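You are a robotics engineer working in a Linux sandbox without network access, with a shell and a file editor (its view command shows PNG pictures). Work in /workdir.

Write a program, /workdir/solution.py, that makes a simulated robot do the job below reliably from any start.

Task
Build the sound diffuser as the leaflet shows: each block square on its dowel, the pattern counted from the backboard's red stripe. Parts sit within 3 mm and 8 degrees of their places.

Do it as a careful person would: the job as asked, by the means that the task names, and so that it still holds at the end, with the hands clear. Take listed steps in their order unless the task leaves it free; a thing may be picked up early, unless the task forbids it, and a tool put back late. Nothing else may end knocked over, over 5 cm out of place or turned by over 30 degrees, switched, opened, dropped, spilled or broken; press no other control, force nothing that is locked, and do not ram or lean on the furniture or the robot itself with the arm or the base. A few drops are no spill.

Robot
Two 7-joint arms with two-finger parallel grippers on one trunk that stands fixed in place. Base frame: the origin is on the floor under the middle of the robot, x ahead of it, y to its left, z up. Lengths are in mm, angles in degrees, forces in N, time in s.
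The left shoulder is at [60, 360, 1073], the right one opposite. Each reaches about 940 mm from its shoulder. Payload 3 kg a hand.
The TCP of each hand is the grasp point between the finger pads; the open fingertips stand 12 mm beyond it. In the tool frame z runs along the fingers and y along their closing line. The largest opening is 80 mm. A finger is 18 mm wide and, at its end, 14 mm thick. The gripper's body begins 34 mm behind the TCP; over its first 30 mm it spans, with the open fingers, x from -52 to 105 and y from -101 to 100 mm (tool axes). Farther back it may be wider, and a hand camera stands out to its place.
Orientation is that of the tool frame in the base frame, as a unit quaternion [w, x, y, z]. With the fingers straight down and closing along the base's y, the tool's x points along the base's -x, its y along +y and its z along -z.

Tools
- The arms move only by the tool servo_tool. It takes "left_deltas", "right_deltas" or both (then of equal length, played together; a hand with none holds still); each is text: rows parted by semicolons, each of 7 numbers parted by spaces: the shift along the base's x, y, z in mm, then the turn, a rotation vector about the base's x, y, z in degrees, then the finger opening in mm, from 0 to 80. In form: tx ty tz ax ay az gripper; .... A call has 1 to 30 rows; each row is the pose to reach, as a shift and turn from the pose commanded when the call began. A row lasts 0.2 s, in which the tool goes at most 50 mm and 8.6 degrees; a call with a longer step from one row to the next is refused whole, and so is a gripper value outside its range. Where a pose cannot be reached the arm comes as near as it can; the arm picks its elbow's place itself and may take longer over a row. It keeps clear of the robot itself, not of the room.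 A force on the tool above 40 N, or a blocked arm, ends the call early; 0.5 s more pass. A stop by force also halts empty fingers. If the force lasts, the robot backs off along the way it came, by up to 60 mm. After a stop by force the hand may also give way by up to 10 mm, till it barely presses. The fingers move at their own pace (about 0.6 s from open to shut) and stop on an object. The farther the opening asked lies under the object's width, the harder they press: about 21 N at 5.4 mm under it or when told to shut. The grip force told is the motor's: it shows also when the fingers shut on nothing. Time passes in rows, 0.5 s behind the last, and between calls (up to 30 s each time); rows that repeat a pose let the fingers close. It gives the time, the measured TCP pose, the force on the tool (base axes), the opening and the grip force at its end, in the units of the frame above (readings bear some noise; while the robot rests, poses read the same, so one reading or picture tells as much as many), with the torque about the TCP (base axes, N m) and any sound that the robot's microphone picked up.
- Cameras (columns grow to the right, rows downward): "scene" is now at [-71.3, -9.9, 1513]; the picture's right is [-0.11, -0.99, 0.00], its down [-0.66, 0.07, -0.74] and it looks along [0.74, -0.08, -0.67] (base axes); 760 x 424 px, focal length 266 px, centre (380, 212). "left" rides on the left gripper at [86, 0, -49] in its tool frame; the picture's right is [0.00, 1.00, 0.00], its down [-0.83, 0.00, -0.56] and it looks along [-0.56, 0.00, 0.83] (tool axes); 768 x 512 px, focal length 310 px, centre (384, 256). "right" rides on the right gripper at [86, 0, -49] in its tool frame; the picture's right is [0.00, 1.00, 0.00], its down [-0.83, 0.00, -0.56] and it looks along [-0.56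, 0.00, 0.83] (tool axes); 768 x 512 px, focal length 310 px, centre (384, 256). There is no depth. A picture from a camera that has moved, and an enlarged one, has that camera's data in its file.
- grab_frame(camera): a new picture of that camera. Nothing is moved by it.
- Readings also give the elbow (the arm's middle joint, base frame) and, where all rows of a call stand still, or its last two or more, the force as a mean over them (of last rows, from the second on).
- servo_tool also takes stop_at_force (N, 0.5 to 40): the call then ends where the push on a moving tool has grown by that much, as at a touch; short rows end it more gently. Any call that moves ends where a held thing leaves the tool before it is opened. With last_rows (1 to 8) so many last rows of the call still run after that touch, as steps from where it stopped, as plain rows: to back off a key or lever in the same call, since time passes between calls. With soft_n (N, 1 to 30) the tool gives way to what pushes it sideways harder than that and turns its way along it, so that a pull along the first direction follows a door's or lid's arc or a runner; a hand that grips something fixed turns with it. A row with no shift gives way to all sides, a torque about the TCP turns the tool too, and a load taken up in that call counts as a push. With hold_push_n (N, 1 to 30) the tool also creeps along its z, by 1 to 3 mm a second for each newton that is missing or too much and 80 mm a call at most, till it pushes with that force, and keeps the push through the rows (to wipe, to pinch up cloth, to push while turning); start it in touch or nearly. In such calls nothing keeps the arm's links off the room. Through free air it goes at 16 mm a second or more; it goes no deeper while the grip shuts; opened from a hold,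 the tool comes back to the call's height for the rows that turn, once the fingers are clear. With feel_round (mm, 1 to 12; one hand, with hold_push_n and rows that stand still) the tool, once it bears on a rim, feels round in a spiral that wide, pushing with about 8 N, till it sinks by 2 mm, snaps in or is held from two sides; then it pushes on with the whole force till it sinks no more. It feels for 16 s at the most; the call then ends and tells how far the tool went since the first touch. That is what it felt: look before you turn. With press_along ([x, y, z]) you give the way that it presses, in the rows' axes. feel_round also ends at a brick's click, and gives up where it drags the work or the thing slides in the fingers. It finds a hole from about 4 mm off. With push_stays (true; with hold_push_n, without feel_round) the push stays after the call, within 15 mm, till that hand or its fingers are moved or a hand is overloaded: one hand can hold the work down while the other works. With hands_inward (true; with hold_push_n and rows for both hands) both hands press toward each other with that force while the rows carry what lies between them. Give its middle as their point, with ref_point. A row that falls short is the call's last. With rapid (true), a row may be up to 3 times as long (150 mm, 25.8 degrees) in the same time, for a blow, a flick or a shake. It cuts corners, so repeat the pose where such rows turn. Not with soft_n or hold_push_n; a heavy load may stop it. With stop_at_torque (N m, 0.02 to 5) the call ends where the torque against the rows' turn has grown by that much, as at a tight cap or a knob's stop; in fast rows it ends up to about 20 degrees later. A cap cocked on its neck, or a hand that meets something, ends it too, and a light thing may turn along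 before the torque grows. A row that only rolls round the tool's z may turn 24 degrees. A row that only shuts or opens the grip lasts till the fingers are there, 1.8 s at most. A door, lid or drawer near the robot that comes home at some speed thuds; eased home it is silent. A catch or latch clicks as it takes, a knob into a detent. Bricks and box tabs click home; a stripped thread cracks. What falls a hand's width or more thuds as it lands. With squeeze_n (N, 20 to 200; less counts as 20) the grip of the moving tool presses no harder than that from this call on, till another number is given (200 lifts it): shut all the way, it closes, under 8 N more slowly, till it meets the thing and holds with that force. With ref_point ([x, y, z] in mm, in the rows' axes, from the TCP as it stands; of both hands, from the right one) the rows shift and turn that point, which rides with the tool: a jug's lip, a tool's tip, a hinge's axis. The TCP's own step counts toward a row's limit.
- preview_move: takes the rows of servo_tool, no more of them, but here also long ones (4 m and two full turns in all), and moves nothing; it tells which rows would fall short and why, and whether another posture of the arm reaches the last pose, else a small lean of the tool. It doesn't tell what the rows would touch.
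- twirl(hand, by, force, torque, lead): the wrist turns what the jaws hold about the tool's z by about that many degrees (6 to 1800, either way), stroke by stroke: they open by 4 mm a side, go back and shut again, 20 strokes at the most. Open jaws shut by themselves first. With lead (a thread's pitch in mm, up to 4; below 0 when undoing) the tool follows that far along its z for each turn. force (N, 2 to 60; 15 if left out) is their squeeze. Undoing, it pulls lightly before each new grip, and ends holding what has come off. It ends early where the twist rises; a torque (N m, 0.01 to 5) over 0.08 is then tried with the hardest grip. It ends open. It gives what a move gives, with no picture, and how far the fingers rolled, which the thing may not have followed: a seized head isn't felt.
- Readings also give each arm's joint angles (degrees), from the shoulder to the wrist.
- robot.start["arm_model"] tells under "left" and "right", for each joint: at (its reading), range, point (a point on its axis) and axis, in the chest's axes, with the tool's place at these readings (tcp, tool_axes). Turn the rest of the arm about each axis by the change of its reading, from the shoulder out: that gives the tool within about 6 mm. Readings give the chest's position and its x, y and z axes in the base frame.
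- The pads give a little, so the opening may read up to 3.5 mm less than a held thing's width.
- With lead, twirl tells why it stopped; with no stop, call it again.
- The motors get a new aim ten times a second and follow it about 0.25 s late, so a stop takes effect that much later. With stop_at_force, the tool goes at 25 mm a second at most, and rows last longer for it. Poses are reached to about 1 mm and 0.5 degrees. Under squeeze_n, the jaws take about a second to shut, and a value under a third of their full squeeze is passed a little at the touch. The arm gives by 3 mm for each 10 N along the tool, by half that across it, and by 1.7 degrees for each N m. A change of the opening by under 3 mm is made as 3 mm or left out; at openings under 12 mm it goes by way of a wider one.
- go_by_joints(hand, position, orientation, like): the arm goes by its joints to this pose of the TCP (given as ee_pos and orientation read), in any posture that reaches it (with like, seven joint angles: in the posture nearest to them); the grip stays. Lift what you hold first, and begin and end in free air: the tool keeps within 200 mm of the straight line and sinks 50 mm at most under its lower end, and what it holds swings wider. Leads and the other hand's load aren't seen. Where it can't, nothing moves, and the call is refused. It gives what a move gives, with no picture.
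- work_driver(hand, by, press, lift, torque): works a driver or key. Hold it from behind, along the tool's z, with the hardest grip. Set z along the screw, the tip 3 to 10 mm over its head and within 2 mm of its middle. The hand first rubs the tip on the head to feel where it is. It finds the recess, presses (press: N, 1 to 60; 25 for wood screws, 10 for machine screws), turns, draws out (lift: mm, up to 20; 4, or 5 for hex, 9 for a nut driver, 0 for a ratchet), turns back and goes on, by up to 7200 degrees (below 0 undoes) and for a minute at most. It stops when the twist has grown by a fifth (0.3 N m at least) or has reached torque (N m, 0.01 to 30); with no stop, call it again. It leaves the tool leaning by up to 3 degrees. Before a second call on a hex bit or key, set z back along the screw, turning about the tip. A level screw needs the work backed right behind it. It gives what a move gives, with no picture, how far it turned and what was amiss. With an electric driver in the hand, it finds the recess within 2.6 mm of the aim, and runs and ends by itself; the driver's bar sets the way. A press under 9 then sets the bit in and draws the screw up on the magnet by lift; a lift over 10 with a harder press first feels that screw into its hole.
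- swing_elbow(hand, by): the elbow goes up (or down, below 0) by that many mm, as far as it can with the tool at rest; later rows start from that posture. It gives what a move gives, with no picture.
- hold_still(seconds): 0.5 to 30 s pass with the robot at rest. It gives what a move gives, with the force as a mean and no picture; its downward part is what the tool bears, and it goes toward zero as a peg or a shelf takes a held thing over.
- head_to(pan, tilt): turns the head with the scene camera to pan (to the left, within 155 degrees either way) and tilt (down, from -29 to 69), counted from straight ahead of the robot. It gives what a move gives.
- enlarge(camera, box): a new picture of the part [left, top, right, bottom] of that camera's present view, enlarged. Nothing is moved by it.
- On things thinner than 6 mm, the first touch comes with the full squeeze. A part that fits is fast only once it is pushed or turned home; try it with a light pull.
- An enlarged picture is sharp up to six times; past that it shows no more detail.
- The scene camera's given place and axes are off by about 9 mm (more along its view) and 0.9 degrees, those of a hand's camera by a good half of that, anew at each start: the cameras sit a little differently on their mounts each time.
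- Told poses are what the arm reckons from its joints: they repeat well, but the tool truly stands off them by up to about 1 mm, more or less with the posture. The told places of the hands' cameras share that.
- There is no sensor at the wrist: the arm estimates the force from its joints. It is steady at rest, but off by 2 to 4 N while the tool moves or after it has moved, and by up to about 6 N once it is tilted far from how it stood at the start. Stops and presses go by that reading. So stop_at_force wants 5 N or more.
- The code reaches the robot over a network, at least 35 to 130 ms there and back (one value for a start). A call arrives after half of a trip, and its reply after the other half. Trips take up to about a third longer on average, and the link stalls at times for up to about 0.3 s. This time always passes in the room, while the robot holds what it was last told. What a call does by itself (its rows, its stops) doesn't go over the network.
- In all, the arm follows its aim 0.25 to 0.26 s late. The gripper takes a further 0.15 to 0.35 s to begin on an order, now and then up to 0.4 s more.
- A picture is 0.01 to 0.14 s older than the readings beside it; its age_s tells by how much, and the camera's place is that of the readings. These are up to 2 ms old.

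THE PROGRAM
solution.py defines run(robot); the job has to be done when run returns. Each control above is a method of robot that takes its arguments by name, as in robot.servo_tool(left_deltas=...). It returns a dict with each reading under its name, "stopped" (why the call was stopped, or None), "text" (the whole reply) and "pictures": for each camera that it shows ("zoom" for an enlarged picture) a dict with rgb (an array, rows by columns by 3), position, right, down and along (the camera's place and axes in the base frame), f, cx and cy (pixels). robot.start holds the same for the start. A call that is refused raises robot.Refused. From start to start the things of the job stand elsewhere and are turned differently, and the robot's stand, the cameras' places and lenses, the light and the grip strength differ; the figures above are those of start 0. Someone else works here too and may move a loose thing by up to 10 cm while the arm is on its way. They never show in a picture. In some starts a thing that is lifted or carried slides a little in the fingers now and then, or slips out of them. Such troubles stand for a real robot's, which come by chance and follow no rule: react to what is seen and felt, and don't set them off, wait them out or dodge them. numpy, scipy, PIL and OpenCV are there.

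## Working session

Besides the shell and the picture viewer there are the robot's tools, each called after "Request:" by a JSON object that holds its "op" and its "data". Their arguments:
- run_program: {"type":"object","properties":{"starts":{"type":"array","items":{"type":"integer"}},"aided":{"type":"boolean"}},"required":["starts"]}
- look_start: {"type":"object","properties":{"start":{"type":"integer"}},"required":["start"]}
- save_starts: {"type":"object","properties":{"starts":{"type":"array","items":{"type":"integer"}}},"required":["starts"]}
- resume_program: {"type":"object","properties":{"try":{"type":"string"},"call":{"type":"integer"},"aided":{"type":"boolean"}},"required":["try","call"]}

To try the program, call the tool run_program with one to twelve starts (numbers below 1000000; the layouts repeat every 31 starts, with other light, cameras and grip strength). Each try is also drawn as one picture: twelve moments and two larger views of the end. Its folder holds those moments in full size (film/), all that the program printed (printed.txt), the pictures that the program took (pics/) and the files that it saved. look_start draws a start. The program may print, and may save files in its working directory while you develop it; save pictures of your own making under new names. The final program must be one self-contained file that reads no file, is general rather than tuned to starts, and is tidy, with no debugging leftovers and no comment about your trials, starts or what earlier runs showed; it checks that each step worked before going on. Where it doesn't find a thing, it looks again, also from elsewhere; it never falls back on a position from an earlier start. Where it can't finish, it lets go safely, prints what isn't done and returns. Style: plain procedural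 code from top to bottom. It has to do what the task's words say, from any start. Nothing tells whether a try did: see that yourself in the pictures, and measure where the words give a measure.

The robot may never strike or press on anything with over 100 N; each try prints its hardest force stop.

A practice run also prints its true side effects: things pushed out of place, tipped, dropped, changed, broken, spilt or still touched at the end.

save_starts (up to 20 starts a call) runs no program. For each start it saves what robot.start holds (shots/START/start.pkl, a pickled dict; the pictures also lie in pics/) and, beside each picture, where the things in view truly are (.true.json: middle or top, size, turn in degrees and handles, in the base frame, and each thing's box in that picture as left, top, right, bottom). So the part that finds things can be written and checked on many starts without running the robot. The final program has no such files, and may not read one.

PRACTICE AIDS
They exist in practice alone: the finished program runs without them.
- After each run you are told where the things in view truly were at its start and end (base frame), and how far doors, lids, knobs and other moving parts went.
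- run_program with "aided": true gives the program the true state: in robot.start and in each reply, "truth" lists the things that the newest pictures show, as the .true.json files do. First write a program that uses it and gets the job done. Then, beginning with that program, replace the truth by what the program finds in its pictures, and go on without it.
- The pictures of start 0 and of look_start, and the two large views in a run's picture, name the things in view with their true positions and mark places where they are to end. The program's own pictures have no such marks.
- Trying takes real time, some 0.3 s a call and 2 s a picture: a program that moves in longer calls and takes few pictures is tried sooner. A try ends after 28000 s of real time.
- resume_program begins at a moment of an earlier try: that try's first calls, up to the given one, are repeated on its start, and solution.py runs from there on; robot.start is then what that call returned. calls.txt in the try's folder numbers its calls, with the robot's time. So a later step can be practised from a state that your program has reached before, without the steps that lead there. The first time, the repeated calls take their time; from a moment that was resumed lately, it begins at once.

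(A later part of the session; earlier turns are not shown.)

Request:
{"op": "run_program", "data": {"starts": [212,243,216,186,187,188,189,190,191,192,193,194], "aided": true}}

```text
start 212: the program ran to its end; ended at 1141 s after 572 calls; force stops 0; side effects: none; picture: runs/018_start212/film.png
truly, at the start (base frame, mm): dowel backboard middle [764.0, 32.0, 756.0], turned 1.0 degrees; low block middle [580.0, 327.0, 762.0], turned 180.0 degrees; low block middle [703.0, 266.0, 764.0], turned -87.0 degrees; low block middle [650.0, -439.0, 755.0], turned -88.0 degrees; low block middle [716.0, -285.0, 764.0], turned -23.0 degrees; short block middle [606.0, -7.0, 767.0], turned -153.0 degrees; short block middle [699.0, 344.0, 776.0], turned -88.0 degrees; short block middle [599.0, -126.0, 767.0], turned -94.0 degrees; short block middle [704.0, -211.0, 776.0], turned -93.0 degrees; medium block middle [777.0, 348.0, 789.0], turned -83.0 degrees; medium block middle [610.0, 155.0, 780.0], turned 115.0 degrees; medium block middle [782.0, -211.0, 789.0], turned -86.0 degrees; medium block middle [764.0, -136.0, 780.0], turned -56.0 degrees; tall block middle [781.0, 270.0, 801.0], turned -88.0 degrees; tall block middle [918.0, 391.0, 792.0], turned -109.0 degrees; tall block middle [782.0, -289.0, 801.0], turned -85.0 degrees
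truly, at the end (base frame, mm): dowel backboard middle [763.0, 32.0, 756.0], turned 1.0 degrees; low block middle [831.0, 111.0, 773.0], turned 0.0 degrees; low block middle [694.0, 64.0, 773.0], turned -180.0 degrees; low block middle [787.0, -26.0, 773.0], turned 90.0 degrees; short block middle [832.0, 20.0, 785.0], turned -89.0 degrees; short block middle [786.0, 65.0, 785.0], turned -179.0 degrees; short block middle [740.0, 110.0, 785.0], turned -89.0 degrees; short block middle [695.0, -27.0, 785.0], turned 0.0 degrees; medium block middle [740.0, 64.0, 798.0], turned -89.0 degrees; medium block middle [785.0, 110.0, 798.0], turned 91.0 degrees; medium block middle [832.0, -26.0, 798.0], turned 0.0 degrees; medium block middle [695.0, 18.0, 798.0], turned 0.0 degrees; tall block middle [831.0, 65.0, 810.0], turned 0.0 degrees; tall block middle [694.0, 109.0, 810.0], turned -179.0 degrees; tall block middle [786.0, 19.0, 810.0], turned -89.0 degrees; tall block middle [741.0, -27.0, 810.0], turned -89.0 degrees
1141s sim, 985s real, 16 placed; 542:no low block can be brought to its dowel | 572:The diffuser is built.

start 243: the program ran to its end; ended at 1284 s after 643 calls; force stops 0; side effects: none; picture: runs/018_start243/film.png
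truly, at the start (base frame, mm): dowel backboard middle [764.0, 32.0, 756.0], turned 1.0 degrees; low block middle [580.0, 327.0, 762.0], turned 180.0 degrees; low block middle [703.0, 266.0, 764.0], turned -87.0 degrees; low block middle [650.0, -439.0, 755.0], turned -88.0 degrees; low block middle [716.0, -285.0, 764.0], turned -23.0 degrees; short block middle [606.0, -7.0, 767.0], turned -153.0 degrees; short block middle [699.0, 344.0, 776.0], turned -88.0 degrees; short block middle [599.0, -126.0, 767.0], turned -94.0 degrees; short block middle [704.0, -211.0, 776.0], turned -93.0 degrees; medium block middle [777.0, 348.0, 789.0], turned -83.0 degrees; medium block middle [610.0, 155.0, 780.0], turned 115.0 degrees; medium block middle [782.0, -211.0, 789.0], turned -86.0 degrees; medium block middle [764.0, -136.0, 780.0], turned -56.0 degrees; tall block middle [781.0, 270.0, 801.0], turned -88.0 degrees; tall block middle [918.0, 391.0, 792.0], turned -109.0 degrees; tall block middle [782.0, -289.0, 801.0], turned -85.0 degrees
truly, at the end (base frame, mm): dowel backboard middle [764.0, 32.0, 756.0], turned 0.0 degrees; low block middle [832.0, 111.0, 773.0], turned 1.0 degrees; low block middle [696.0, 65.0, 773.0], turned -180.0 degrees; low block middle [787.0, -26.0, 773.0], turned 90.0 degrees; low block middle [742.0, 19.0, 773.0], turned -89.0 degrees; short block middle [787.0, 66.0, 785.0], turned -179.0 degrees; short block middle [833.0, 20.0, 785.0], turned -179.0 degrees; short block middle [741.0, 111.0, 785.0], turned -89.0 degrees; short block middle [696.0, -27.0, 785.0], turned 0.0 degrees; medium block middle [741.0, 65.0, 798.0], turned -90.0 degrees; medium block middle [786.0, 111.0, 798.0], turned 91.0 degrees; medium block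 middle [833.0, -25.0, 798.0], turned 0.0 degrees; medium block middle [696.0, 19.0, 798.0], turned 1.0 degrees; tall block middle [832.0, 65.0, 810.0], turned 1.0 degrees; tall block middle [695.0, 110.0, 810.0], turned -179.0 degrees; tall block middle [787.0, 20.0, 810.0], turned -90.0 degrees
1284s sim, 1091s real, 16 placed; 34:the low block is not where it was | 385:the left arm was stopped: stopped in row 8 (left hand): the held thing | 433:the tall block has its hole at the other end | 643:The diffuser is built.

start 216: the program ran to its end; ended at 1075 s after 556 calls; force stops 0; side effects: none; picture: runs/018_start216/film.png
truly, at the start (base frame, mm): dowel backboard middle [743.0, -15.0, 756.0], turned -82.0 degrees; low block middle [855.0, 311.0, 764.0], turned 110.0 degrees; low block middle [704.0, 271.0, 764.0], turned -90.0 degrees; low block middle [619.0, -407.0, 755.0], turned 79.0 degrees; low block middle [703.0, -282.0, 764.0], turned -95.0 degrees; short block middle [945.0, 363.0, 767.0], turned -134.0 degrees; short block middle [704.0, 349.0, 776.0], turned -91.0 degrees; short block middle [568.0, -210.0, 772.0], turned -7.0 degrees; short block middle [701.0, -216.0, 776.0], turned 167.0 degrees; medium block middle [760.0, 432.0, 762.0], turned -65.0 degrees; medium block middle [842.0, 155.0, 780.0], turned 4.0 degrees; medium block middle [782.0, -204.0, 789.0], turned -86.0 degrees; medium block middle [907.0, -90.0, 780.0], turned 87.0 degrees; tall block middle [782.0, 271.0, 801.0], turned -91.0 degrees; tall block middle [637.0, 149.0, 792.0], turned -88.0 degrees; tall block middle [781.0, -282.0, 801.0], turned -85.0 degrees
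truly, at the end (base frame, mm): dowel backboard middle [743.0, -14.0, 756.0], turned -82.0 degrees; low block middle [688.0, -45.0, 773.0], turned 8.0 degrees; low block middle [766.0, 58.0, 773.0], turned -172.0 degrees; low block middle [831.0, -71.0, 773.0], turned 98.0 degrees; low block middle [728.0, 6.0, 773.0], turned -82.0 degrees; short block middle [676.0, 46.0, 785.0], turned 8.0 degrees; short block middle [740.0, -84.0, 785.0], turned -82.0 degrees; short block middle [818.0, 19.0, 785.0], turned -172.0 degrees; short block middle [779.0, -32.0, 785.0], turned 98.0 degrees; medium block middle [695.0, -90.0, 798.0], turned -82.0 degrees; medium block middle [721.0, 52.0, 798.0], turned 8.0 degrees; medium block middle [824.0, -26.0, 798.0], turned -171.0 degrees; medium block middle [773.0, 13.0, 798.0], turned -82.0 degrees; tall block middle [812.0, 64.0, 810.0], turned 8.0 degrees; tall block middle [682.0, 0.0, 810.0], turned -82.0 degrees; tall block middle [785.0, -77.0, 810.0], turned -173.0 degrees
1074s sim, 966s real, 16 placed; 330:the medium block is not where it was | 556:The diffuser is built.

start 186: the program ran to its end; ended at 1322 s after 638 calls; force stops 0; side effects: none; picture: runs/018_start186/film.png
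truly, at the start (base frame, mm): dowel backboard middle [777.0, -29.0, 756.0], turned -81.0 degrees; low block middle [723.0, 413.0, 755.0], turned -5.0 degrees; low block middle [704.0, 221.0, 764.0], turned -90.0 degrees; low block middle [753.0, -436.0, 755.0], turned 6.0 degrees; low block middle [704.0, -339.0, 764.0], turned -94.0 degrees; short block middle [735.0, 137.0, 767.0], turned -177.0 degrees; short block middle [704.0, 299.0, 776.0], turned -91.0 degrees; short block middle [582.0, -89.0, 767.0], turned 87.0 degrees; short block middle [704.0, -261.0, 776.0], turned -93.0 degrees; medium block middle [791.0, 314.0, 789.0], turned 63.0 degrees; medium block middle [597.0, 137.0, 780.0], turned 86.0 degrees; medium block middle [782.0, -261.0, 789.0], turned -86.0 degrees; medium block middle [944.0, -287.0, 780.0], turned 36.0 degrees; tall block middle [782.0, 221.0, 801.0], turned -91.0 degrees; tall block middle [869.0, 396.0, 792.0], turned 49.0 degrees; tall block middle [782.0, -339.0, 801.0], turned -85.0 degrees
truly, at the end (base frame, mm): dowel backboard middle [773.0, -25.0, 756.0], turned -80.0 degrees; low block middle [862.0, -78.0, 773.0], turned 101.0 degrees; low block middle [793.0, 48.0, 773.0], turned -64.0 degrees; low block middle [756.0, -5.0, 773.0], turned 100.0 degrees; low block middle [720.0, -59.0, 773.0], turned -80.0 degrees; short block middle [772.0, -95.0, 785.0], turned -170.0 degrees; short block middle [703.0, 31.0, 785.0], turned -169.0 degrees; short block middle [846.0, 11.0, 785.0], turned -169.0 degrees; short block middle [809.0, -42.0, 785.0], turned -79.0 degrees; medium block middle [791.0, 314.0, 789.0], turned 63.0 degrees; medium block middle [854.0, -34.0, 798.0], turned 10.0 degrees; medium block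 middle [660.0, -186.0, 780.0], turned -45.0 degrees; medium block middle [944.0, -287.0, 780.0], turned 36.0 degrees; tall block middle [782.0, 221.0, 801.0], turned -91.0 degrees; tall block middle [869.0, 396.0, 792.0], turned 49.0 degrees; tall block middle [659.0, -601.0, 792.0], turned -60.0 degrees
1322s sim, 1123s real, 8 placed; 32:the low block is not where it was | 358:the medium block does not go onto its dowel | 638:Not done: these dowels (row from the stripe, column) have no block: [(

start 187: the program ran to its end; ended at 1010 s after 551 calls; force stops 0; side effects: none; picture: runs/018_start187/film.png
truly, at the start (base frame, mm): dowel backboard middle [762.0, 6.0, 756.0], turned -95.0 degrees; low block middle [666.0, 187.0, 755.0], turned -131.0 degrees; low block middle [704.0, 271.0, 764.0], turned -90.0 degrees; low block middle [705.0, -389.0, 755.0], turned 112.0 degrees; low block middle [697.0, -288.0, 764.0], turned -94.0 degrees; short block middle [834.0, 176.0, 767.0], turned 97.0 degrees; short block middle [704.0, 349.0, 776.0], turned -91.0 degrees; short block middle [570.0, -283.0, 773.0], turned -72.0 degrees; short block middle [659.0, -188.0, 776.0], turned -14.0 degrees; medium block middle [782.0, 349.0, 789.0], turned -86.0 degrees; medium block middle [756.0, 161.0, 780.0], turned 19.0 degrees; medium block middle [762.0, -206.0, 789.0], turned 17.0 degrees; medium block middle [860.0, -252.0, 789.0], turned 128.0 degrees; tall block middle [782.0, 271.0, 801.0], turned -91.0 degrees; tall block middle [596.0, 303.0, 801.0], turned -76.0 degrees; tall block middle [775.0, -288.0, 801.0], turned -85.0 degrees
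truly, at the end (base frame, mm): dowel backboard middle [757.0, 4.0, 756.0], turned -96.0 degrees; low block middle [797.0, 69.0, 773.0], turned 174.0 degrees; low block middle [697.0, -12.0, 773.0], turned 174.0 degrees; low block middle [828.0, -72.0, 773.0], turned 174.0 degrees; short block middle [838.0, 19.0, 785.0], turned 174.0 degrees; short block middle [737.0, -63.0, 785.0], turned 174.0 degrees; short block middle [706.0, 78.0, 785.0], turned 84.0 degrees; medium block middle [692.0, -58.0, 798.0], turned -6.0 degrees; medium block middle [793.0, 23.0, 798.0], turned 84.0 degrees; medium block middle [833.0, -27.0, 798.0], turned 84.0 degrees; medium block middle [752.0, 74.0, 798.0], turned 84.0 degrees; tall block middle [742.0, -17.0, 810.0], turned -96.0 degrees; tall block middle [702.0, 33.0, 810.0], turned -96.0 degrees; tall block middle [783.0, -67.0, 810.0], turned -6.0 degrees; tall block middle [842.0, 64.0, 810.0], turned -96.0 degrees
1010s sim, 922s real, 16 placed; 49:the low block is not where it was | 343:the left arm was stopped: stopped in row 4 (left hand): the held thing | 551:The diffuser is built.

start 188: the program ran to its end; ended at 830 s after 448 calls; force stops 0; side effects: none; picture: runs/018_start188/film.png
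truly, at the start (base frame, mm): dowel backboard middle [768.0, 127.0, 756.0], turned -22.0 degrees; low block middle [637.0, 542.0, 755.0], turned 80.0 degrees; low block middle [704.0, 321.0, 764.0], turned -90.0 degrees; low block middle [886.0, -171.0, 764.0], turned -8.0 degrees; low block middle [717.0, -244.0, 764.0], turned -164.0 degrees; short block middle [578.0, 149.0, 767.0], turned -167.0 degrees; short block middle [704.0, 399.0, 776.0], turned -91.0 degrees; short block middle [648.0, -71.0, 767.0], turned 146.0 degrees; short block middle [704.0, -161.0, 776.0], turned -93.0 degrees; medium block middle [785.0, 381.0, 789.0], turned 176.0 degrees; medium block middle [934.0, 469.0, 780.0], turned 174.0 degrees; medium block middle [782.0, -161.0, 789.0], turned -86.0 degrees; medium block middle [726.0, -79.0, 780.0], turned 118.0 degrees; tall block middle [782.0, 321.0, 801.0], turned -91.0 degrees; tall block middle [785.0, 490.0, 792.0], turned 84.0 degrees; tall block middle [782.0, -239.0, 801.0], turned -85.0 degrees
truly, at the end (base frame, mm): dowel backboard middle [768.0, 127.0, 756.0], turned -22.0 degrees; low block middle [768.0, 64.0, 773.0], turned -21.0 degrees; low block middle [861.0, 174.0, 773.0], turned -112.0 degrees; low block middle [717.0, 182.0, 773.0], turned 68.0 degrees; low block middle [743.0, 123.0, 773.0], turned 158.0 degrees; short block middle [827.0, 90.0, 785.0], turned -112.0 degrees; short block middle [683.0, 98.0, 785.0], turned 158.0 degrees; short block middle [802.0, 149.0, 785.0], turned 158.0 degrees; short block middle [776.0, 208.0, 785.0], turned -21.0 degrees; medium block middle [819.0, 191.0, 798.0], turned -111.0 degrees; medium block middle [700.0, 140.0, 798.0], turned -112.0 degrees; medium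 block middle [759.0, 165.0, 798.0], turned 68.0 degrees; medium block middle [810.0, 47.0, 798.0], turned 158.0 degrees; tall block middle [726.0, 81.0, 810.0], turned -112.0 degrees; tall block middle [844.0, 132.0, 810.0], turned 68.0 degrees; tall block middle [733.0, 224.0, 810.0], turned -22.0 degrees
830s sim, 778s real, 16 placed; 205:the short block is not where it was | 448:The diffuser is built.

start 189: the program ran to its end; ended at 855 s after 464 calls; force stops 0; side effects: none; picture: runs/018_start189/film.png
truly, at the start (base frame, mm): dowel backboard middle [743.0, -20.0, 756.0], turned -90.0 degrees; low block middle [625.0, 259.0, 764.0], turned -10.0 degrees; low block middle [702.0, 232.0, 764.0], turned -91.0 degrees; low block middle [745.0, -172.0, 755.0], turned 101.0 degrees; low block middle [704.0, -339.0, 764.0], turned -94.0 degrees; short block middle [903.0, 65.0, 767.0], turned 105.0 degrees; short block middle [720.0, 295.0, 776.0], turned -1.0 degrees; short block middle [675.0, -447.0, 767.0], turned 24.0 degrees; short block middle [704.0, -261.0, 776.0], turned -93.0 degrees; medium block middle [781.0, 309.0, 789.0], turned -87.0 degrees; medium block middle [778.0, 138.0, 780.0], turned -67.0 degrees; medium block middle [782.0, -261.0, 789.0], turned -86.0 degrees; medium block middle [935.0, -308.0, 780.0], turned 26.0 degrees; tall block middle [780.0, 231.0, 801.0], turned -92.0 degrees; tall block middle [948.0, 322.0, 792.0], turned -128.0 degrees; tall block middle [784.0, -321.0, 801.0], turned 5.0 degrees
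truly, at the end (base frame, mm): dowel backboard middle [740.0, -21.0, 756.0], turned -91.0 degrees; low block middle [818.0, -90.0, 773.0], turned -92.0 degrees; low block middle [774.0, 47.0, 773.0], turned -91.0 degrees; low block middle [682.0, -42.0, 773.0], turned -91.0 degrees; low block middle [728.0, 2.0, 773.0], turned -1.0 degrees; short block middle [819.0, 1.0, 785.0], turned 179.0 degrees; short block middle [683.0, 49.0, 785.0], turned -91.0 degrees; short block middle [726.0, -89.0, 785.0], turned -1.0 degrees; medium block middle [681.0, -88.0, 798.0], turned -1.0 degrees; medium block middle [774.0, 2.0, 798.0], turned -1.0 degrees; medium block middle [818.0, -45.0, 798.0], turned -1.0 degrees; medium block middle [729.0, 48.0, 798.0], turned 0.0 degrees; tall block middle [820.0, 47.0, 810.0], turned -1.0 degrees; tall block middle [682.0, 3.0, 810.0], turned -91.0 degrees; tall block middle [727.0, -43.0, 810.0], turned 89.0 degrees; tall block middle [772.0, -90.0, 810.0], turned -1.0 degrees
855s sim, 809s real, 16 placed; 464:The diffuser is built.

start 190: the program ran to its end; ended at 965 s after 506 calls; force stops 0; side effects: none; picture: runs/018_start190/film.png
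truly, at the start (base frame, mm): dowel backboard middle [743.0, -20.0, 756.0], turned -90.0 degrees; low block middle [627.0, 325.0, 764.0], turned 150.0 degrees; low block middle [715.0, 232.0, 764.0], turned -74.0 degrees; low block middle [604.0, -238.0, 764.0], turned -47.0 degrees; low block middle [704.0, -339.0, 764.0], turned -94.0 degrees; short block middle [601.0, 207.0, 776.0], turned 161.0 degrees; short block middle [704.0, 299.0, 776.0], turned -91.0 degrees; short block middle [595.0, -390.0, 774.0], turned -29.0 degrees; short block middle [714.0, -230.0, 776.0], turned -175.0 degrees; medium block middle [782.0, 299.0, 789.0], turned -86.0 degrees; medium block middle [795.0, 127.0, 780.0], turned 92.0 degrees; medium block middle [792.0, -258.0, 789.0], turned -172.0 degrees; medium block middle [941.0, -348.0, 762.0], turned -15.0 degrees; tall block middle [782.0, 221.0, 801.0], turned -91.0 degrees; tall block middle [882.0, 413.0, 792.0], turned -136.0 degrees; tall block middle [782.0, -339.0, 801.0], turned -85.0 degrees
truly, at the end (base frame, mm): dowel backboard middle [742.0, -18.0, 756.0], turned -90.0 degrees; low block middle [775.0, 51.0, 773.0], turned -89.0 degrees; low block middle [684.0, -41.0, 773.0], turned -179.0 degrees; low block middle [821.0, -85.0, 773.0], turned -90.0 degrees; low block middle [729.0, 5.0, 773.0], turned -89.0 degrees; short block middle [821.0, 6.0, 785.0], turned 90.0 degrees; short block middle [730.0, -86.0, 785.0], turned -90.0 degrees; short block middle [683.0, 50.0, 785.0], turned 90.0 degrees; short block middle [775.0, -40.0, 785.0], turned -89.0 degrees; medium block middle [729.0, 51.0, 798.0], turned -90.0 degrees; medium block middle [775.0, 6.0, 798.0], turned -180.0 degrees; medium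 block middle [821.0, -40.0, 798.0], turned -90.0 degrees; medium block middle [685.0, -86.0, 798.0], turned -180.0 degrees; tall block middle [820.0, 51.0, 810.0], turned 0.0 degrees; tall block middle [684.0, 5.0, 810.0], turned 90.0 degrees; tall block middle [776.0, -85.0, 810.0], turned 1.0 degrees
965s sim, 917s real, 16 placed; 284:the medium block is not where it was | 506:The diffuser is built.

start 191: the program ran to its end; ended at 837 s after 455 calls; force stops 0; side effects: none; picture: runs/018_start191/film.png
truly, at the start (base frame, mm): dowel backboard middle [748.0, -32.0, 756.0], turned -91.0 degrees; low block middle [687.0, 438.0, 755.0], turned 23.0 degrees; low block middle [704.0, 221.0, 764.0], turned -90.0 degrees; low block middle [581.0, -116.0, 755.0], turned -86.0 degrees; low block middle [704.0, -339.0, 764.0], turned -94.0 degrees; short block middle [849.0, 137.0, 767.0], turned -129.0 degrees; short block middle [704.0, 299.0, 776.0], turned -91.0 degrees; short block middle [708.0, -435.0, 767.0], turned 10.0 degrees; short block middle [704.0, -261.0, 776.0], turned -93.0 degrees; medium block middle [782.0, 299.0, 789.0], turned -86.0 degrees; medium block middle [922.0, 95.0, 780.0], turned -78.0 degrees; medium block middle [782.0, -261.0, 789.0], turned -86.0 degrees; medium block middle [754.0, -179.0, 780.0], turned -121.0 degrees; tall block middle [782.0, 221.0, 801.0], turned -91.0 degrees; tall block middle [742.0, 123.0, 792.0], turned 143.0 degrees; tall block middle [768.0, -367.0, 801.0], turned 81.0 degrees
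truly, at the end (base frame, mm): dowel backboard middle [747.0, -31.0, 756.0], turned -91.0 degrees; low block middle [782.0, 37.0, 773.0], turned -91.0 degrees; low block middle [689.0, -53.0, 773.0], turned -91.0 degrees; low block middle [825.0, -100.0, 773.0], turned -1.0 degrees; low block middle [735.0, -8.0, 773.0], turned -91.0 degrees; short block middle [733.0, -99.0, 785.0], turned -91.0 degrees; short block middle [690.0, 39.0, 785.0], turned -1.0 degrees; short block middle [826.0, -9.0, 785.0], turned 89.0 degrees; short block middle [780.0, -54.0, 785.0], turned 89.0 degrees; medium block middle [736.0, 38.0, 798.0], turned -1.0 degrees; medium block middle [688.0, -98.0, 798.0], turned 89.0 degrees; medium block middle [781.0, -9.0, 798.0], turned 179.0 degrees; medium block middle [825.0, -55.0, 798.0], turned -1.0 degrees; tall block middle [689.0, -7.0, 810.0], turned -91.0 degrees; tall block middle [827.0, 36.0, 810.0], turned 179.0 degrees; tall block middle [779.0, -99.0, 810.0], turned 89.0 degrees
836s sim, 787s real, 16 placed; 455:The diffuser is built.

start 192: the program ran to its end; ended at 1166 s after 600 calls; force stops 0; side effects: none; picture: runs/018_start192/film.png
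truly, at the start (base frame, mm): dowel backboard middle [743.0, -70.0, 756.0], turned -90.0 degrees; low block middle [652.0, 407.0, 755.0], turned -53.0 degrees; low block middle [704.0, 171.0, 764.0], turned -90.0 degrees; low block middle [766.0, -228.0, 755.0], turned 120.0 degrees; low block middle [704.0, -389.0, 764.0], turned -94.0 degrees; short block middle [839.0, 350.0, 767.0], turned 101.0 degrees; short block middle [704.0, 249.0, 776.0], turned -91.0 degrees; short block middle [596.0, -491.0, 767.0], turned 177.0 degrees; short block middle [634.0, -294.0, 776.0], turned 100.0 degrees; medium block middle [778.0, 256.0, 789.0], turned -29.0 degrees; medium block middle [931.0, -139.0, 780.0], turned -136.0 degrees; medium block middle [782.0, -311.0, 789.0], turned -86.0 degrees; medium block middle [688.0, -530.0, 780.0], turned -33.0 degrees; tall block middle [782.0, 171.0, 801.0], turned -91.0 degrees; tall block middle [626.0, 158.0, 801.0], turned 169.0 degrees; tall block middle [782.0, -389.0, 801.0], turned -85.0 degrees
truly, at the end (base frame, mm): dowel backboard middle [744.0, -70.0, 756.0], turned -90.0 degrees; low block middle [685.0, -93.0, 773.0], turned -90.0 degrees; low block middle [731.0, -47.0, 773.0], turned 180.0 degrees; low block middle [822.0, -138.0, 773.0], turned -90.0 degrees; low block middle [776.0, -2.0, 773.0], turned -90.0 degrees; short block middle [777.0, -93.0, 785.0], turned -180.0 degrees; short block middle [685.0, -1.0, 785.0], turned 180.0 degrees; short block middle [822.0, -47.0, 785.0], turned 179.0 degrees; short block middle [731.0, -138.0, 785.0], turned -90.0 degrees; medium block middle [731.0, -2.0, 798.0], turned 0.0 degrees; medium block middle [822.0, -93.0, 798.0], turned -180.0 degrees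; medium block middle [685.0, -138.0, 798.0], turned 180.0 degrees; medium block middle [777.0, -47.0, 798.0], turned -1.0 degrees; tall block middle [685.0, -47.0, 810.0], turned -90.0 degrees; tall block middle [822.0, -2.0, 810.0], turned -91.0 degrees; tall block middle [777.0, -138.0, 810.0], turned 0.0 degrees
1166s sim, 1030s real, 16 placed; 77:the right arm was stopped: stopped in row 8 (right hand): the held thi | 230:the right arm was stopped: stopped in row 4 (right hand): the held thi | 269:the right arm was stopped: stopped in row 3 (right hand): the held thi | 395:the right arm was stopped: stopped in row 3 (right hand): the held thi | 600:The diffuser is built.

start 193: the program ran to its end; ended at 980 s after 514 calls; force stops 0; side effects: none; picture: runs/018_start193/film.png
truly, at the start (base frame, mm): dowel backboard middle [765.0, 78.0, 756.0], turned 167.0 degrees; low block middle [847.0, 346.0, 764.0], turned 15.0 degrees; low block middle [704.0, 321.0, 764.0], turned -90.0 degrees; low block middle [581.0, 45.0, 755.0], turned 168.0 degrees; low block middle [704.0, -239.0, 764.0], turned -94.0 degrees; short block middle [588.0, 239.0, 767.0], turned -91.0 degrees; short block middle [704.0, 399.0, 776.0], turned -91.0 degrees; short block middle [697.0, -431.0, 767.0], turned 43.0 degrees; short block middle [720.0, -164.0, 776.0], turned 179.0 degrees; medium block middle [782.0, 399.0, 789.0], turned -86.0 degrees; medium block middle [927.0, 479.0, 780.0], turned -3.0 degrees; medium block middle [782.0, -161.0, 789.0], turned -86.0 degrees; medium block middle [621.0, -176.0, 789.0], turned 55.0 degrees; tall block middle [782.0, 321.0, 801.0], turned -91.0 degrees; tall block middle [934.0, 135.0, 792.0],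 turned -90.0 degrees; tall block middle [782.0, -239.0, 801.0], turned -85.0 degrees
truly, at the end (base frame, mm): dowel backboard middle [764.0, 77.0, 756.0], turned 167.0 degrees; low block middle [755.0, 139.0, 773.0], turned -13.0 degrees; low block middle [789.0, 84.0, 773.0], turned -103.0 degrees; low block middle [680.0, 16.0, 773.0], turned -103.0 degrees; short block middle [769.0, -5.0, 785.0], turned -13.0 degrees; short block middle [844.0, 118.0, 785.0], turned -103.0 degrees; short block middle [735.0, 50.0, 785.0], turned 77.0 degrees; short block middle [700.0, 105.0, 785.0], turned 167.0 degrees; medium block middle [834.0, 74.0, 798.0], turned -102.0 degrees; medium block middle [710.0, 149.0, 798.0], turned -103.0 degrees; medium block middle [724.0, 6.0, 798.0], turned -103.0 degrees; medium block middle [779.0, 40.0, 798.0], turned 167.0 degrees; tall block middle [800.0, 128.0, 810.0], turned -13.0 degrees; tall block middle [690.0, 61.0, 810.0], turned -13.0 degrees; tall block middle [744.0, 94.0, 810.0], turned -103.0 degrees; tall block middle [813.0, -15.0, 810.0], turned 77.0 degrees
980s sim, 920s real, 16 placed; 61:the left arm was stopped: stopped in row 7 (left hand): the held thing | 514:The diffuser is built.

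start 194: the program ran to its end; ended at 1037 s after 526 calls; force stops 0; side effects: none; picture: runs/018_start194/film.png
truly, at the start (base frame, mm): dowel backboard middle [761.0, 21.0, 756.0], turned -82.0 degrees; low block middle [813.0, 187.0, 755.0], turned -106.0 degrees; low block middle [704.0, 271.0, 764.0], turned -90.0 degrees; low block middle [667.0, -144.0, 755.0], turned -19.0 degrees; low block middle [704.0, -289.0, 764.0], turned -94.0 degrees; short block middle [598.0, 43.0, 767.0], turned 4.0 degrees; short block middle [704.0, 349.0, 776.0], turned -91.0 degrees; short block middle [689.0, -379.0, 767.0], turned 27.0 degrees; short block middle [704.0, -211.0, 776.0], turned -93.0 degrees; medium block middle [782.0, 349.0, 789.0], turned -86.0 degrees; medium block middle [620.0, 180.0, 780.0], turned -171.0 degrees; medium block middle [772.0, -206.0, 789.0], turned -169.0 degrees; medium block middle [942.0, -212.0, 780.0], turned 21.0 degrees; tall block middle [782.0, 271.0, 801.0], turned -91.0 degrees; tall block middle [623.0, 288.0, 801.0], turned -126.0 degrees; tall block middle [782.0, -289.0, 801.0], turned -85.0 degrees
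truly, at the end (base frame, mm): dowel backboard middle [762.0, 21.0, 756.0], turned -82.0 degrees; low block middle [784.0, 93.0, 773.0], turned -82.0 degrees; low block middle [849.0, -36.0, 773.0], turned 8.0 degrees; low block middle [708.0, -10.0, 773.0], turned -83.0 degrees; short block middle [836.0, 55.0, 785.0], turned -82.0 degrees; short block middle [694.0, 80.0, 785.0], turned -172.0 degrees; short block middle [798.0, 3.0, 785.0], turned 8.0 degrees; short block middle [759.0, -49.0, 785.0], turned 8.0 degrees; medium block middle [791.0, 48.0, 798.0], turned 8.0 degrees; medium block middle [843.0, 9.0, 798.0], turned 99.0 degrees; medium block middle [740.0, 87.0, 798.0], turned -172.0 degrees; medium block middle [714.0, -55.0, 798.0], turned 8.0 degrees; tall block middle [752.0, -4.0, 810.0], turned -82.0 degrees; tall block middle [804.0, -43.0, 810.0], turned 98.0 degrees; tall block middle [701.0, 35.0, 810.0], turned 8.0 degrees; tall block middle [830.0, 99.0, 810.0], turned -172.0 degrees
1037s sim, 954s real, 16 placed; 84:the spot for the tall block was not free | 401:the right arm was stopped: stopped in row 17 (right hand): the held th | 526:The diffuser is built.
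```

```bash
cd /workdir; python summ.py 018_start186 018_start212 018_start243 018_start194; grep -n "PRINT\|SURVEY" runs/018_start186/log.txt | cut -c1-170
```

```text
== 018_start186 15 moves 19 presses
  30 low l (723,413)>[612 -9 760 ] 0/0: e16(0.00) !32 the low block is not where it was
  79 low r (613,-9)>(3, 3) 29/29: P(-0.5,0.3,12) F(-2.5,0.3,-1)
  213 sho r (582,-89)>(3, 1) 37/37: h67(0.75 10,8,-4° e12) P(0.3,0.5,14) F(6.8,-0.1,4) miss h68(0.74 2,-0,1° e12) L233(1,0,11) miss h69(0.46 5,3,3° e19) L237(1,-1,9) miss h70(0.85 -16,-12,-2° e1) P(0.0,-0.1,11) F(-0.9,-0.8,-0)
  332 med r (782,-261)>(2, 1) 14/15: L345(1,-0,11) miss L349(2,-1,12) miss L353(1,-1,12) miss L357(1,-0,12) miss !358 the medium block does not go onto its dowel UNSEATED [survey 16/8] !397 turning ('left', array([799.,  43., 774.]), np.float64(23.944647645674 [survey 16/8] !435 turning ('left', array([798.,  44., 774.]), np.float
== 018_start212 18 moves 8 presses
  72 low r (714,-285)>(1, 1) 45/45: h29(0.88 1,1,6° e2) P(0.2,0.8,14) F(0.9,-0.6,-1)
  339 tal l (918,390)>(3, 0) 30/30: !360 turning ('right', array([ 932., -277.,  764.]), np.float64(69.13555781 [survey 16/15] !397 turning ('right', array([ 929., -195.,  763.]), np.float64(70.18615861 [survey 16/15] !435 turning ('right', array([ 900., -198.,  772.]), np.float64(105.7634215 [survey 16/15]
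  474 tal r (846,-199)>[ 660 -205 798 ] 30/59 sk24 z-0.0>1.0: h144(0.88 -4,3,0° e224)
  491 tal r (660,-204)>(0, 1) 0/0: UNSEATED [survey 16/15] !542 turning None !542 no low block can be brought to its dowel
== 018_start243 23 moves 9 presses
  30 low r (650,-438)>(0, 2) 14/14: e17(0.00) !34 the low block is not where it was
  84 low l (580,327)>(3, 3) 4/15 z0.9>1.0: P(-0.5,-0.6,12) F(-1.1,-0.6,0)
  108 low r (716,-284)>(1, 1) 45/45: h45(0.82 2,0,5° e1) P(0.1,0.7,15) F(1.4,-1.9,-0)
  375 tal l (918,391)>(3, 0) 30/29: SOUND385 !385 the left arm was stopped: stopped in row 8 (left hand): the held thing [survey 16/14]
  414 tal l (960,291)>[660 341 796 ] 44/45 sk12 z0.0>1.0: h125(0.88 2,4,-1° e1)
  431 tal l (661,341)>(3, 0) 0/0: !433 the tall block has its hole at the other end [survey 16/14]
  478 tal l (661,437)>(3, 0) 45/45 z-0.0>1.0: !498 turning ('right', array([ 934., -276.,  761.]), np.float64(70.82848304 [survey 16/15] !537 turning ('right', array([ 902., -278.,  768.]), np.float64(105.9809344 [survey 16/15]
  575 tal r (844,-279)>[ 660 -123 796 ] 44/45 sk24 z0.0>1.0: h184(0.88 9,9,-0° e1)
== 018_start194 21 moves 8 presses
  50 low l (814,187)>(2, 0) 0/0: P(0.1,-1.0,11) F(-0.4,-1.1,-1)
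  74 tal l (624,288)>[660 536 798 ] 0/0: h28(0.91 -0,0,-0° e26) L84(-0,-1,60) !84 the spot for the tall block was not free [survey 16/2]
  183 sho l (599,43)>(3, 1) 22/22: P(-0.0,0.3,12) F(-1.3,0.5,0)
  229 sho r (706,-209)>(1, 3) 7/7: P(-0.5,0.9,5)
  391 tal r (660,-536)>(2, 3) 15/15: SOUND401 !401 the right arm was stopped: stopped in row 17 (right hand): the held th [survey 16/13]
2:  30   58.6 SURVEY 126s pic 15 16 blocks, placed 0 board [776.2 -29.1 759.2] -80.9 leaflet [1009.   33.  746.] 2413314213244231
6:  32   84.9 PRINT Trouble: the low block is not where it was
8:  62  142.4 SURVEY 37s pic 31 16 blocks, placed 0 board [776.  -29.1 759.2] -80.9 leaflet [1008.   33.  747.] 2413314213244231
221: 358  687.3 PRINT Trouble: the medium block does not go onto its dowel
228: 397  764.4 SURVEY 45s pic 114 16 blocks, placed 8 board [777.5 -29.2 759. ] -81.0 leaflet [1009.   33.  747.] 2413314213244231
229: 397  764.4 PRINT turning ('left', array([799.,  43., 774.]), np.float64(23.9446476456749))
237: 435  848.3 SURVEY 42s pic 130 16 blocks, placed 8 board [776.9 -28.6 759. ] -81.0 leaflet [1008.   33.  747.] 2413314213244231
238: 435  848.3 PRINT turning ('left', array([798.,  44., 774.]), np.float64(23.719353607027532))
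246: 474  932.8 SURVEY 45s pic 146 16 blocks, placed 8 board [776.1 -28.  759. ] -80.6 leaflet [1009.   33.  747.] 2413314213244231
247: 474  932.8 PRINT turning ('left', array([797.,  45., 774.]), np.float64(24.311592619364117))
255: 513 1019.5 SURVEY 45s pic 162 15 blocks, placed 8 board [775.7 -27.9 759.1] -80.6 leaflet [1009.   32.  747.] 2413314213244231
256: 513 1019.5 PRINT turning ('left', array([797.,  45., 774.]), np.float64(24.289092322629998))
264: 552 1109.1 SURVEY 51s pic 178 15 blocks, placed 8 board [775.  -27.1 758.9] -80.2 leaflet [1008.   33.  747.] 2413314213244231
265: 552 1109.1 PRINT turning ('left', array([796.,  46., 774.]), np.float64(23.92832708199458))
273: 591 1198.9 SURVEY 45s pic 194 16 blocks, placed 8 board [774.1 -26.6 759. ] -80.1 leaflet [1009.   33.  747.] 2413314213244231
274: 591 1198.9 PRINT turning ('left', array([795.,  46., 774.]), np.float64(23.759199499134564))
282: 630 1291.1 SURVEY 47s pic 210 15 blocks, placed 8 board [773.4 -26.  758.9] -79.8 leaflet [1008.   33.  747.] 2413314213244231
283: 630 1291.1 PRINT turning ('left', array([794.,  47., 774.]), np.float64(23.391713578066007))
290: 638 1322.0 PRINT Not done: these dowels (row from the stripe, column) have no block: [(0, 1), (0, 3), (1, 0), (1, 2), (2, 0), (2, 1), (2, 3), (3, 0)]
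```

View /workdir/runs/018_start186/film.png

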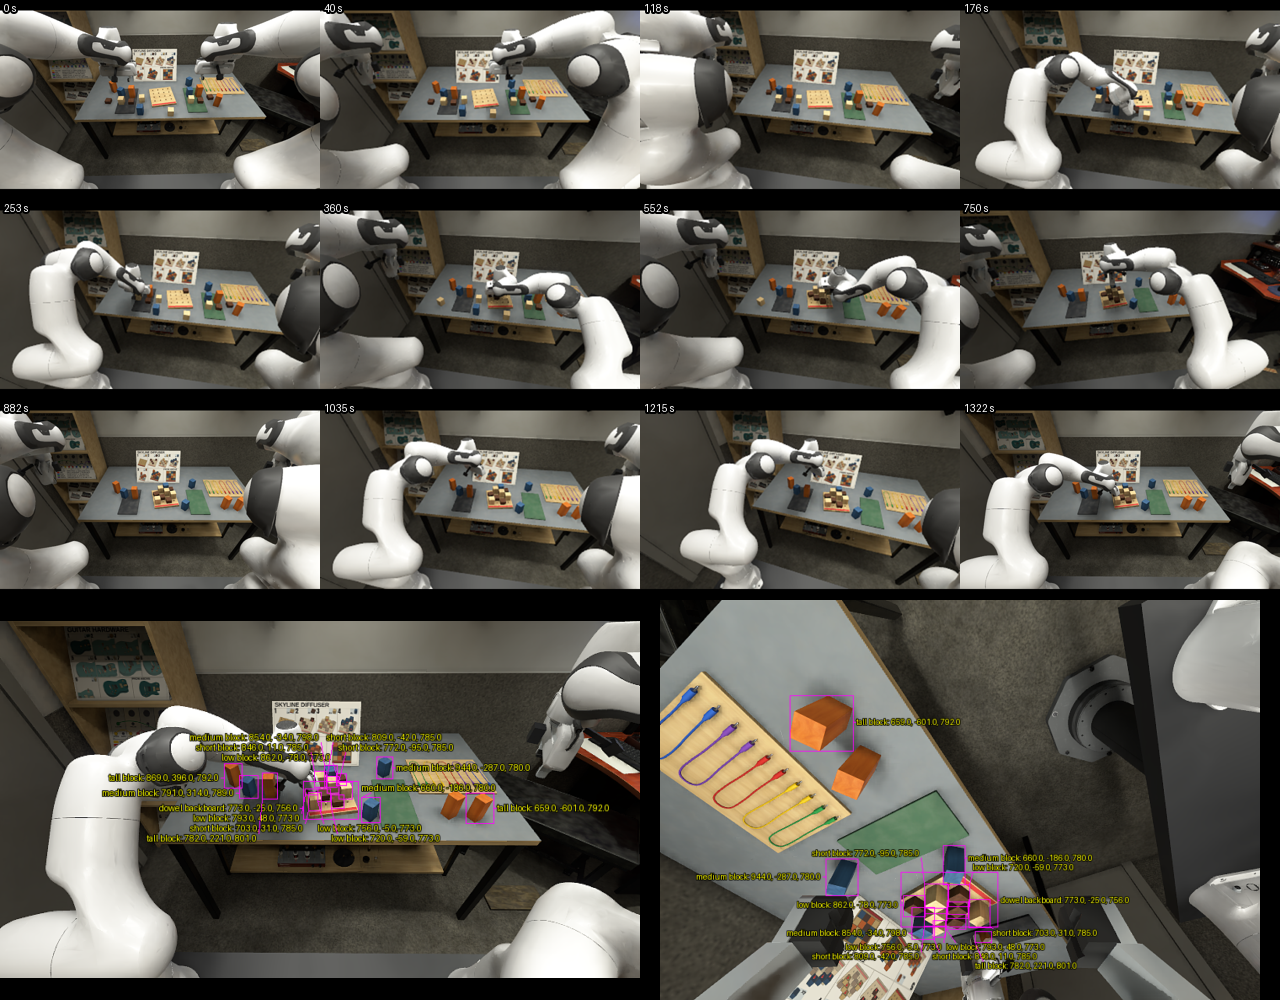

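```bash
cd /workdir; python summ.py -a 018_start186 | cut -c1-200 | head -18; grep -n "(2, 0)" -A17 runs/018_start186/log.txt | head -22 | cut -c1-170; sed -n 196,229p runs/018_start186/log.txt | cut -c1-170
```

```text
== 018_start186 15 moves 19 presses
   [survey 16/0]
  30 low l (723,413)>[612 -9 760 ] 0/0: e16(0.00) !32 the low block is not where it was [survey 16/0]
  62 low l (802,418)>[612 -9 760 ] 37/37:
  79 low r (613,-9)>(3, 3) 29/29: P(-0.5,0.3,12) F(-2.5,0.3,-1)
  103 sho l (704,299)>[660 439 773 ] 7/7:
  120 low l (704,221)>(2, 0) 15/15: P(-0.2,-0.2,0)
  140 tal r (674,-464)>[ 676 -505 798 ] 0/0:
  157 low r (753,-436)>(1, 1) 7/7: P(-0.3,0.1,0)
  177 tal r (782,-339)>[ 660 -601 798 ] 0/0:
  194 low r (704,-339)>(0, 2) 0/0:
  213 sho r (582,-89)>(3, 1) 37/37: h67(0.75 10,8,-4° e12) P(0.3,0.5,14) F(6.8,-0.1,4) miss h68(0.74 2,-0,1° e12) L233(1,0,11) miss h69(0.46 5,3,3° e19) L237(1,-1,9) miss h70(0.85 -16,-12,-2° e1) P(0.
  249 sho r (704,-261)>(2, 2) 15/15:
  269 sho r (735,137)>(1, 3) 30/29:
  289 sho l (660,439)>(0, 0) 0/0:
  310 med r (597,137)>(3, 2) 30/29:
  332 med r (782,-261)>(2, 1) 14/15: L345(1,-0,11) miss L349(2,-1,12) miss L353(1,-1,12) miss L357(1,-0,12) miss !358 the medium block does not go onto its dowel UNSEATED [survey 16/8] !397 turning ('
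43: 120  264.3 MOVE low left [704. 221. 765.] -> (2, 0) lean 15 15 skew 0 cost 5  3s grip [0. 0. 8.] z 1.0 1.0 sure 9.0
44- 121  268.0   travel left [ 0.3 -0.1  0.4] dq [-14   1  14  -1 -18   2  12]
45- 122  268.0   pic 43 evidence 0.80 err [ 0.2 -0.3  1.4] dyaw 0.0 tilt 0
46- 124  270.4   pic 44 evidence 0.71 err [ 0.1 -0.3  1.1] dyaw -0.0 tilt 0
47- 127  275.6   gap 43.7 17.1
48- 128  278.5   travel left [ 0.6 -0.1 78.8] dq [ -8   1  13  -1 -13   2   6]
49- 129  278.5   pic 45 held 0.93 shift [-0.1  0.1 -0.6] turn [ 0.   0.4 -0. ] err [-0.2 -0.8  1.1] dyaw 0.4 tilt 0
50- 129  278.5   pic 45 board 0.97 shift [ 0.8 -0.1  0. ] turn -0.38
51- 131  283.3   pic 46 held 0.93 shift [-0. -0. -0.] turn [ 0.2 -0.   0.2] err [-0.2 -0.1  1.4] dyaw -0.3 tilt 0
52- 131  283.3   pic 46 board 0.89 shift [-0.2  0.2  0.8] turn 0.06
53- 134  287.3    stop: stopped in row 5 (left hand): the force on the tool changed by as much as was asked; the commanded p
54- 134  287.3   lower [-0.4  0.1 16.2] [-0.4 -0.3 -0.1] step 3.0
55- 135  289.5   press [-0.2 -0.2  0. ] none
56- 135  289.5   home True [-0.2 -0.2  0. ]
57- 140  294.8   seated True [799.1  43.1 774.1] err [0.1 0.1 1.1] dyaw -0.1 tilt 0
58- 140  294.8 MOVE tall right [ 674. -464.  794.] -> [ 676. -505.  798.] lean 0 0 skew 0 cost 30  7s grip [ 0.   0.  38.5] z 1.0 1.0 sure 5.7
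59- 143  313.0   travel right [ 0.5 -0.1  0.2] dq [-32   5  35  -1 -23   3  15]
60- 144  313.0   pic 48 evidence 0.86 err [-107.9 -125.3   -7.3] dyaw -33.2 tilt 0
--
290: 638 1322.0 PRINT Not done: these dowels (row from the stripe, column) have no block: [(0, 1), (0, 3), (1, 0), (1, 2), (2, 0), (2, 1), (2, 3), (3, 0)]
 336  646.8   pic 93 evidence 0.82 err [0.5 0.2 0.6] dyaw 0.1 tilt 0
 339  652.1   gap 44.0 17.2
 340  655.1   travel right [0.1 0.1 0.3] dq [ 5  0 -9  0  9  0 -4]
 341  655.1   pic 94 held 0.88 shift [-0.3  0.  -0.4] turn [0.1 0.5 0.2] err [ 0.6 -0.5  1.2] dyaw -0.3 tilt 0
 341  655.1   pic 94 board 0.84 shift [ 1.3 -0.2 -0.2] turn -0.02
 343  656.9   pic 95 held 0.90 shift [ 0.  0. -0.] turn [-0.   0.  -0.1] err [ 1.  -0.   0.6] dyaw 0.1 tilt 1
 343  656.9   pic 95 board 0.82 shift [0.2 0.1 0.1] turn -0.03
 345  662.3    stop: stopped in row 17 (right hand): the force on the tool changed by as much as was asked; the commanded
 345  662.3   lower [ 1.3 -0.5 11.3] [0.2 0.  0.3] step None
 345  662.3   home False [ 1.3 -0.5 30.3]
 347  664.5   pic 96 held 0.91 shift [ 0.6  0.1 -0.2] turn [-0.1  0.9 -0.1] err [0.8 0.  0.7] dyaw 0.2 tilt 1
 347  664.5   pic 96 board 0.82 shift [-0.3  0.1 -0.3] turn 0.05
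 349  669.9    stop: stopped in row 17 (right hand): the force on the tool changed by as much as was asked; the commanded
 349  669.9   lower [ 1.6 -0.9 11.8] [ 0.  -0.2 -0.3] step None
 349  669.9   home False [ 1.6 -0.9 30.8]
 351  672.1   pic 97 held 0.88 shift [ 0.6 -0.  -0.3] turn [-0.   1.   0.2] err [ 0.7 -0.2  0.2] dyaw -0.5 tilt 0
 351  672.1   pic 97 board 0.78 shift [ 0.  -0.  -0.2] turn -0.04
 353  677.5    stop: stopped in row 17 (right hand): the force on the tool changed by as much as was asked; the commanded
 353  677.5   lower [ 1.4 -1.  11.9] [-0.1 -0.2  0. ] step None
 353  677.5   home False [ 1.4 -1.  30.9]
 355  679.8   pic 98 held 0.90 shift [ 0.7  0.  -0.4] turn [-0.1  1.1  0.1] err [0.9 0.4 0.8] dyaw -0.1 tilt 1
 355  679.8   pic 98 board 0.81 shift [-0.1  0.1  0.6] turn -0.07
 357  685.1    stop: stopped in row 17 (right hand): the force on the tool changed by as much as was asked; the commanded
 357  685.1   lower [ 0.7 -0.5 11.6] [0.1 0.  0.1] step None
 357  685.1   home False [ 0.7 -0.5 30.6]
 358  687.3 PRINT Trouble: the medium block does not go onto its dowel
 360  691.5   travel right [ 0.4 -0.7 80.4] dq [-9  0  9  0 -6 -1  4]
 361  691.5   pic 99 held 0.91 shift [ 0.3  0.1 -0.2] turn [-0.   0.5  0.1] err [0.3 0.4 0.5] dyaw 0.1 tilt 0
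 363  699.0    stop: stopped in row 10 (right hand): the force on the tool changed by as much as was asked; the commanded
 363  699.0   lower [ 0.8 -0.1  9.8] [ 0.1 -0.1 -0. ] step 3.0
 397  764.4   pic 114 board 0.89 shift [-0.7 -0.3  0.7] turn 0.19
 397  764.4   seated False [799.   43.4 774.2] err [ 0.  -0.6  1.2] dyaw -0.2 tilt 0
 397  764.4 SURVEY 45s pic 114 16 blocks, placed 8 board [777.5 -29.2 759. ] -81.0 leaflet [1009.   33.  747.] 2413314213244231
 397  764.4 PRINT turning ('left', array([799.,  43., 774.]), np.float64(23.9446476456749))
```

```bash
cd /workdir; grep -n "seated False" -B4 -A6 runs/018_start212/log.txt | cut -c1-170; grep -n "turning" -A5 runs/018_start212/log.txt | cut -c1-150 | head -24
```

```text
259- 506 1012.4   lower [0.7 0.2 4.6] [-0.   0.   0.3] step 3.0
260- 506 1012.4   home True [0.7 0.2 0.6]
261- 511 1017.3   seated True [739.2 -27.7 811.1] err [-1.8 -0.7  1.1] dyaw -0.5 tilt 0
262- 542 1078.2   pic 164 board 0.85 shift [0.3 0.  1.2] turn -0.06
263: 542 1078.2   seated False [740.5  19.2 774.2] err [-0.5  0.2  1.2] dyaw -0.4 tilt 0
264- 542 1078.2 SURVEY 50s pic 164 16 blocks, placed 15 board [762.   31.6 759.8] 0.5 leaflet [969. -89. 748.] 2413314213244231
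265- 542 1078.2 PRINT turning None
266- 542 1078.2 PRINT Trouble: no low block can be brought to its dowel
267- 572 1141.1   pic 179 board 0.88 shift [ 0.1 -0.1 -0.4] turn 0.00
268- 572 1141.1 SURVEY 44s pic 179 16 blocks, placed 16 board [762.1  31.4 759.5] 0.5 leaflet [969. -89. 747.] 2413314213244231
269- 572 1141.1 PRINT The diffuser is built.
217: 360  688.2 PRINT turning ('right', array([ 932., -277.,  764.]), np.float64(69.13555781069599))
218- 363  701.7   travel right [ 0.4 -0.2  0.7] dq [ 0  0  0  0  1  0 -1]
219- 364  701.7   pic 94 evidence 0.86 err [ 145.5 -293.5  -48.7] dyaw 3.3 tilt 0
220- 397  770.2   pic 109 board 0.87 shift [-0.8 -0.  -0.3] turn -0.18
221- 397  770.2 SURVEY 49s pic 109 16 blocks, placed 15 board [762.1  31.5 759.4] 0.4 leaflet [969. -89. 747.] 2413314213244231
222: 397  770.2 PRINT turning ('right', array([ 929., -195.,  763.]), np.float64(70.18615861621467))
223- 399  783.6   travel right [0.3 0.5 0.2] dq [ -7   1  10   0 -20   0  11]
224- 400  783.6   pic 110 evidence 0.84 err [-2.5  0.8 -0.4] dyaw -0.7 tilt 90
225- 402  788.9    stop: stopped in row 9 (right hand): the force on the tool changed by as much as was asked; the commanded 
226- 402  788.9   lower [ 1.  -0.   5.4] [ 0.  -0.3 -0. ] step 3.0
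227- 403  793.7   press [ 189.4 -308.8  -50.6] none
--
231: 435  855.4 PRINT turning ('right', array([ 900., -198.,  772.]), np.float64(105.76342151423987))
232- 437  868.4   travel right [-0.2 -0.2  0.5] dq [-10   1  15  -1 -23   1  12]
233- 438  868.4   pic 126 evidence 0.68 err [ 113.  -215.5  -39.8] dyaw 1.1 tilt 0
234- 440  873.7    stop: stopped in row 9 (right hand): the force on the tool changed by as much as was asked; the commanded 
235- 440  873.7   lower [ 0.4 -0.3  6.3] [ 0.6 -0.3 -0.1] step 3.0
236- 441  878.5   press [ 162.5 -307.5  -42.3] none
--
265: 542 1078.2 PRINT turning None
266- 542 1078.2 PRINT Trouble: no low block can be brought to its dowel
267- 572 1141.1   pic 179 board 0.88 shift [ 0.1 -0.1 -0.4] turn 0.00
268- 572 1141.1 SURVEY 44s pic 179 16 blocks, placed 16 board [762.1  31.4 759.5] 0.5 leaflet [969. -89. 747.] 2413314213244231
269- 572 1141.1 PRINT The diffuser is built.
```

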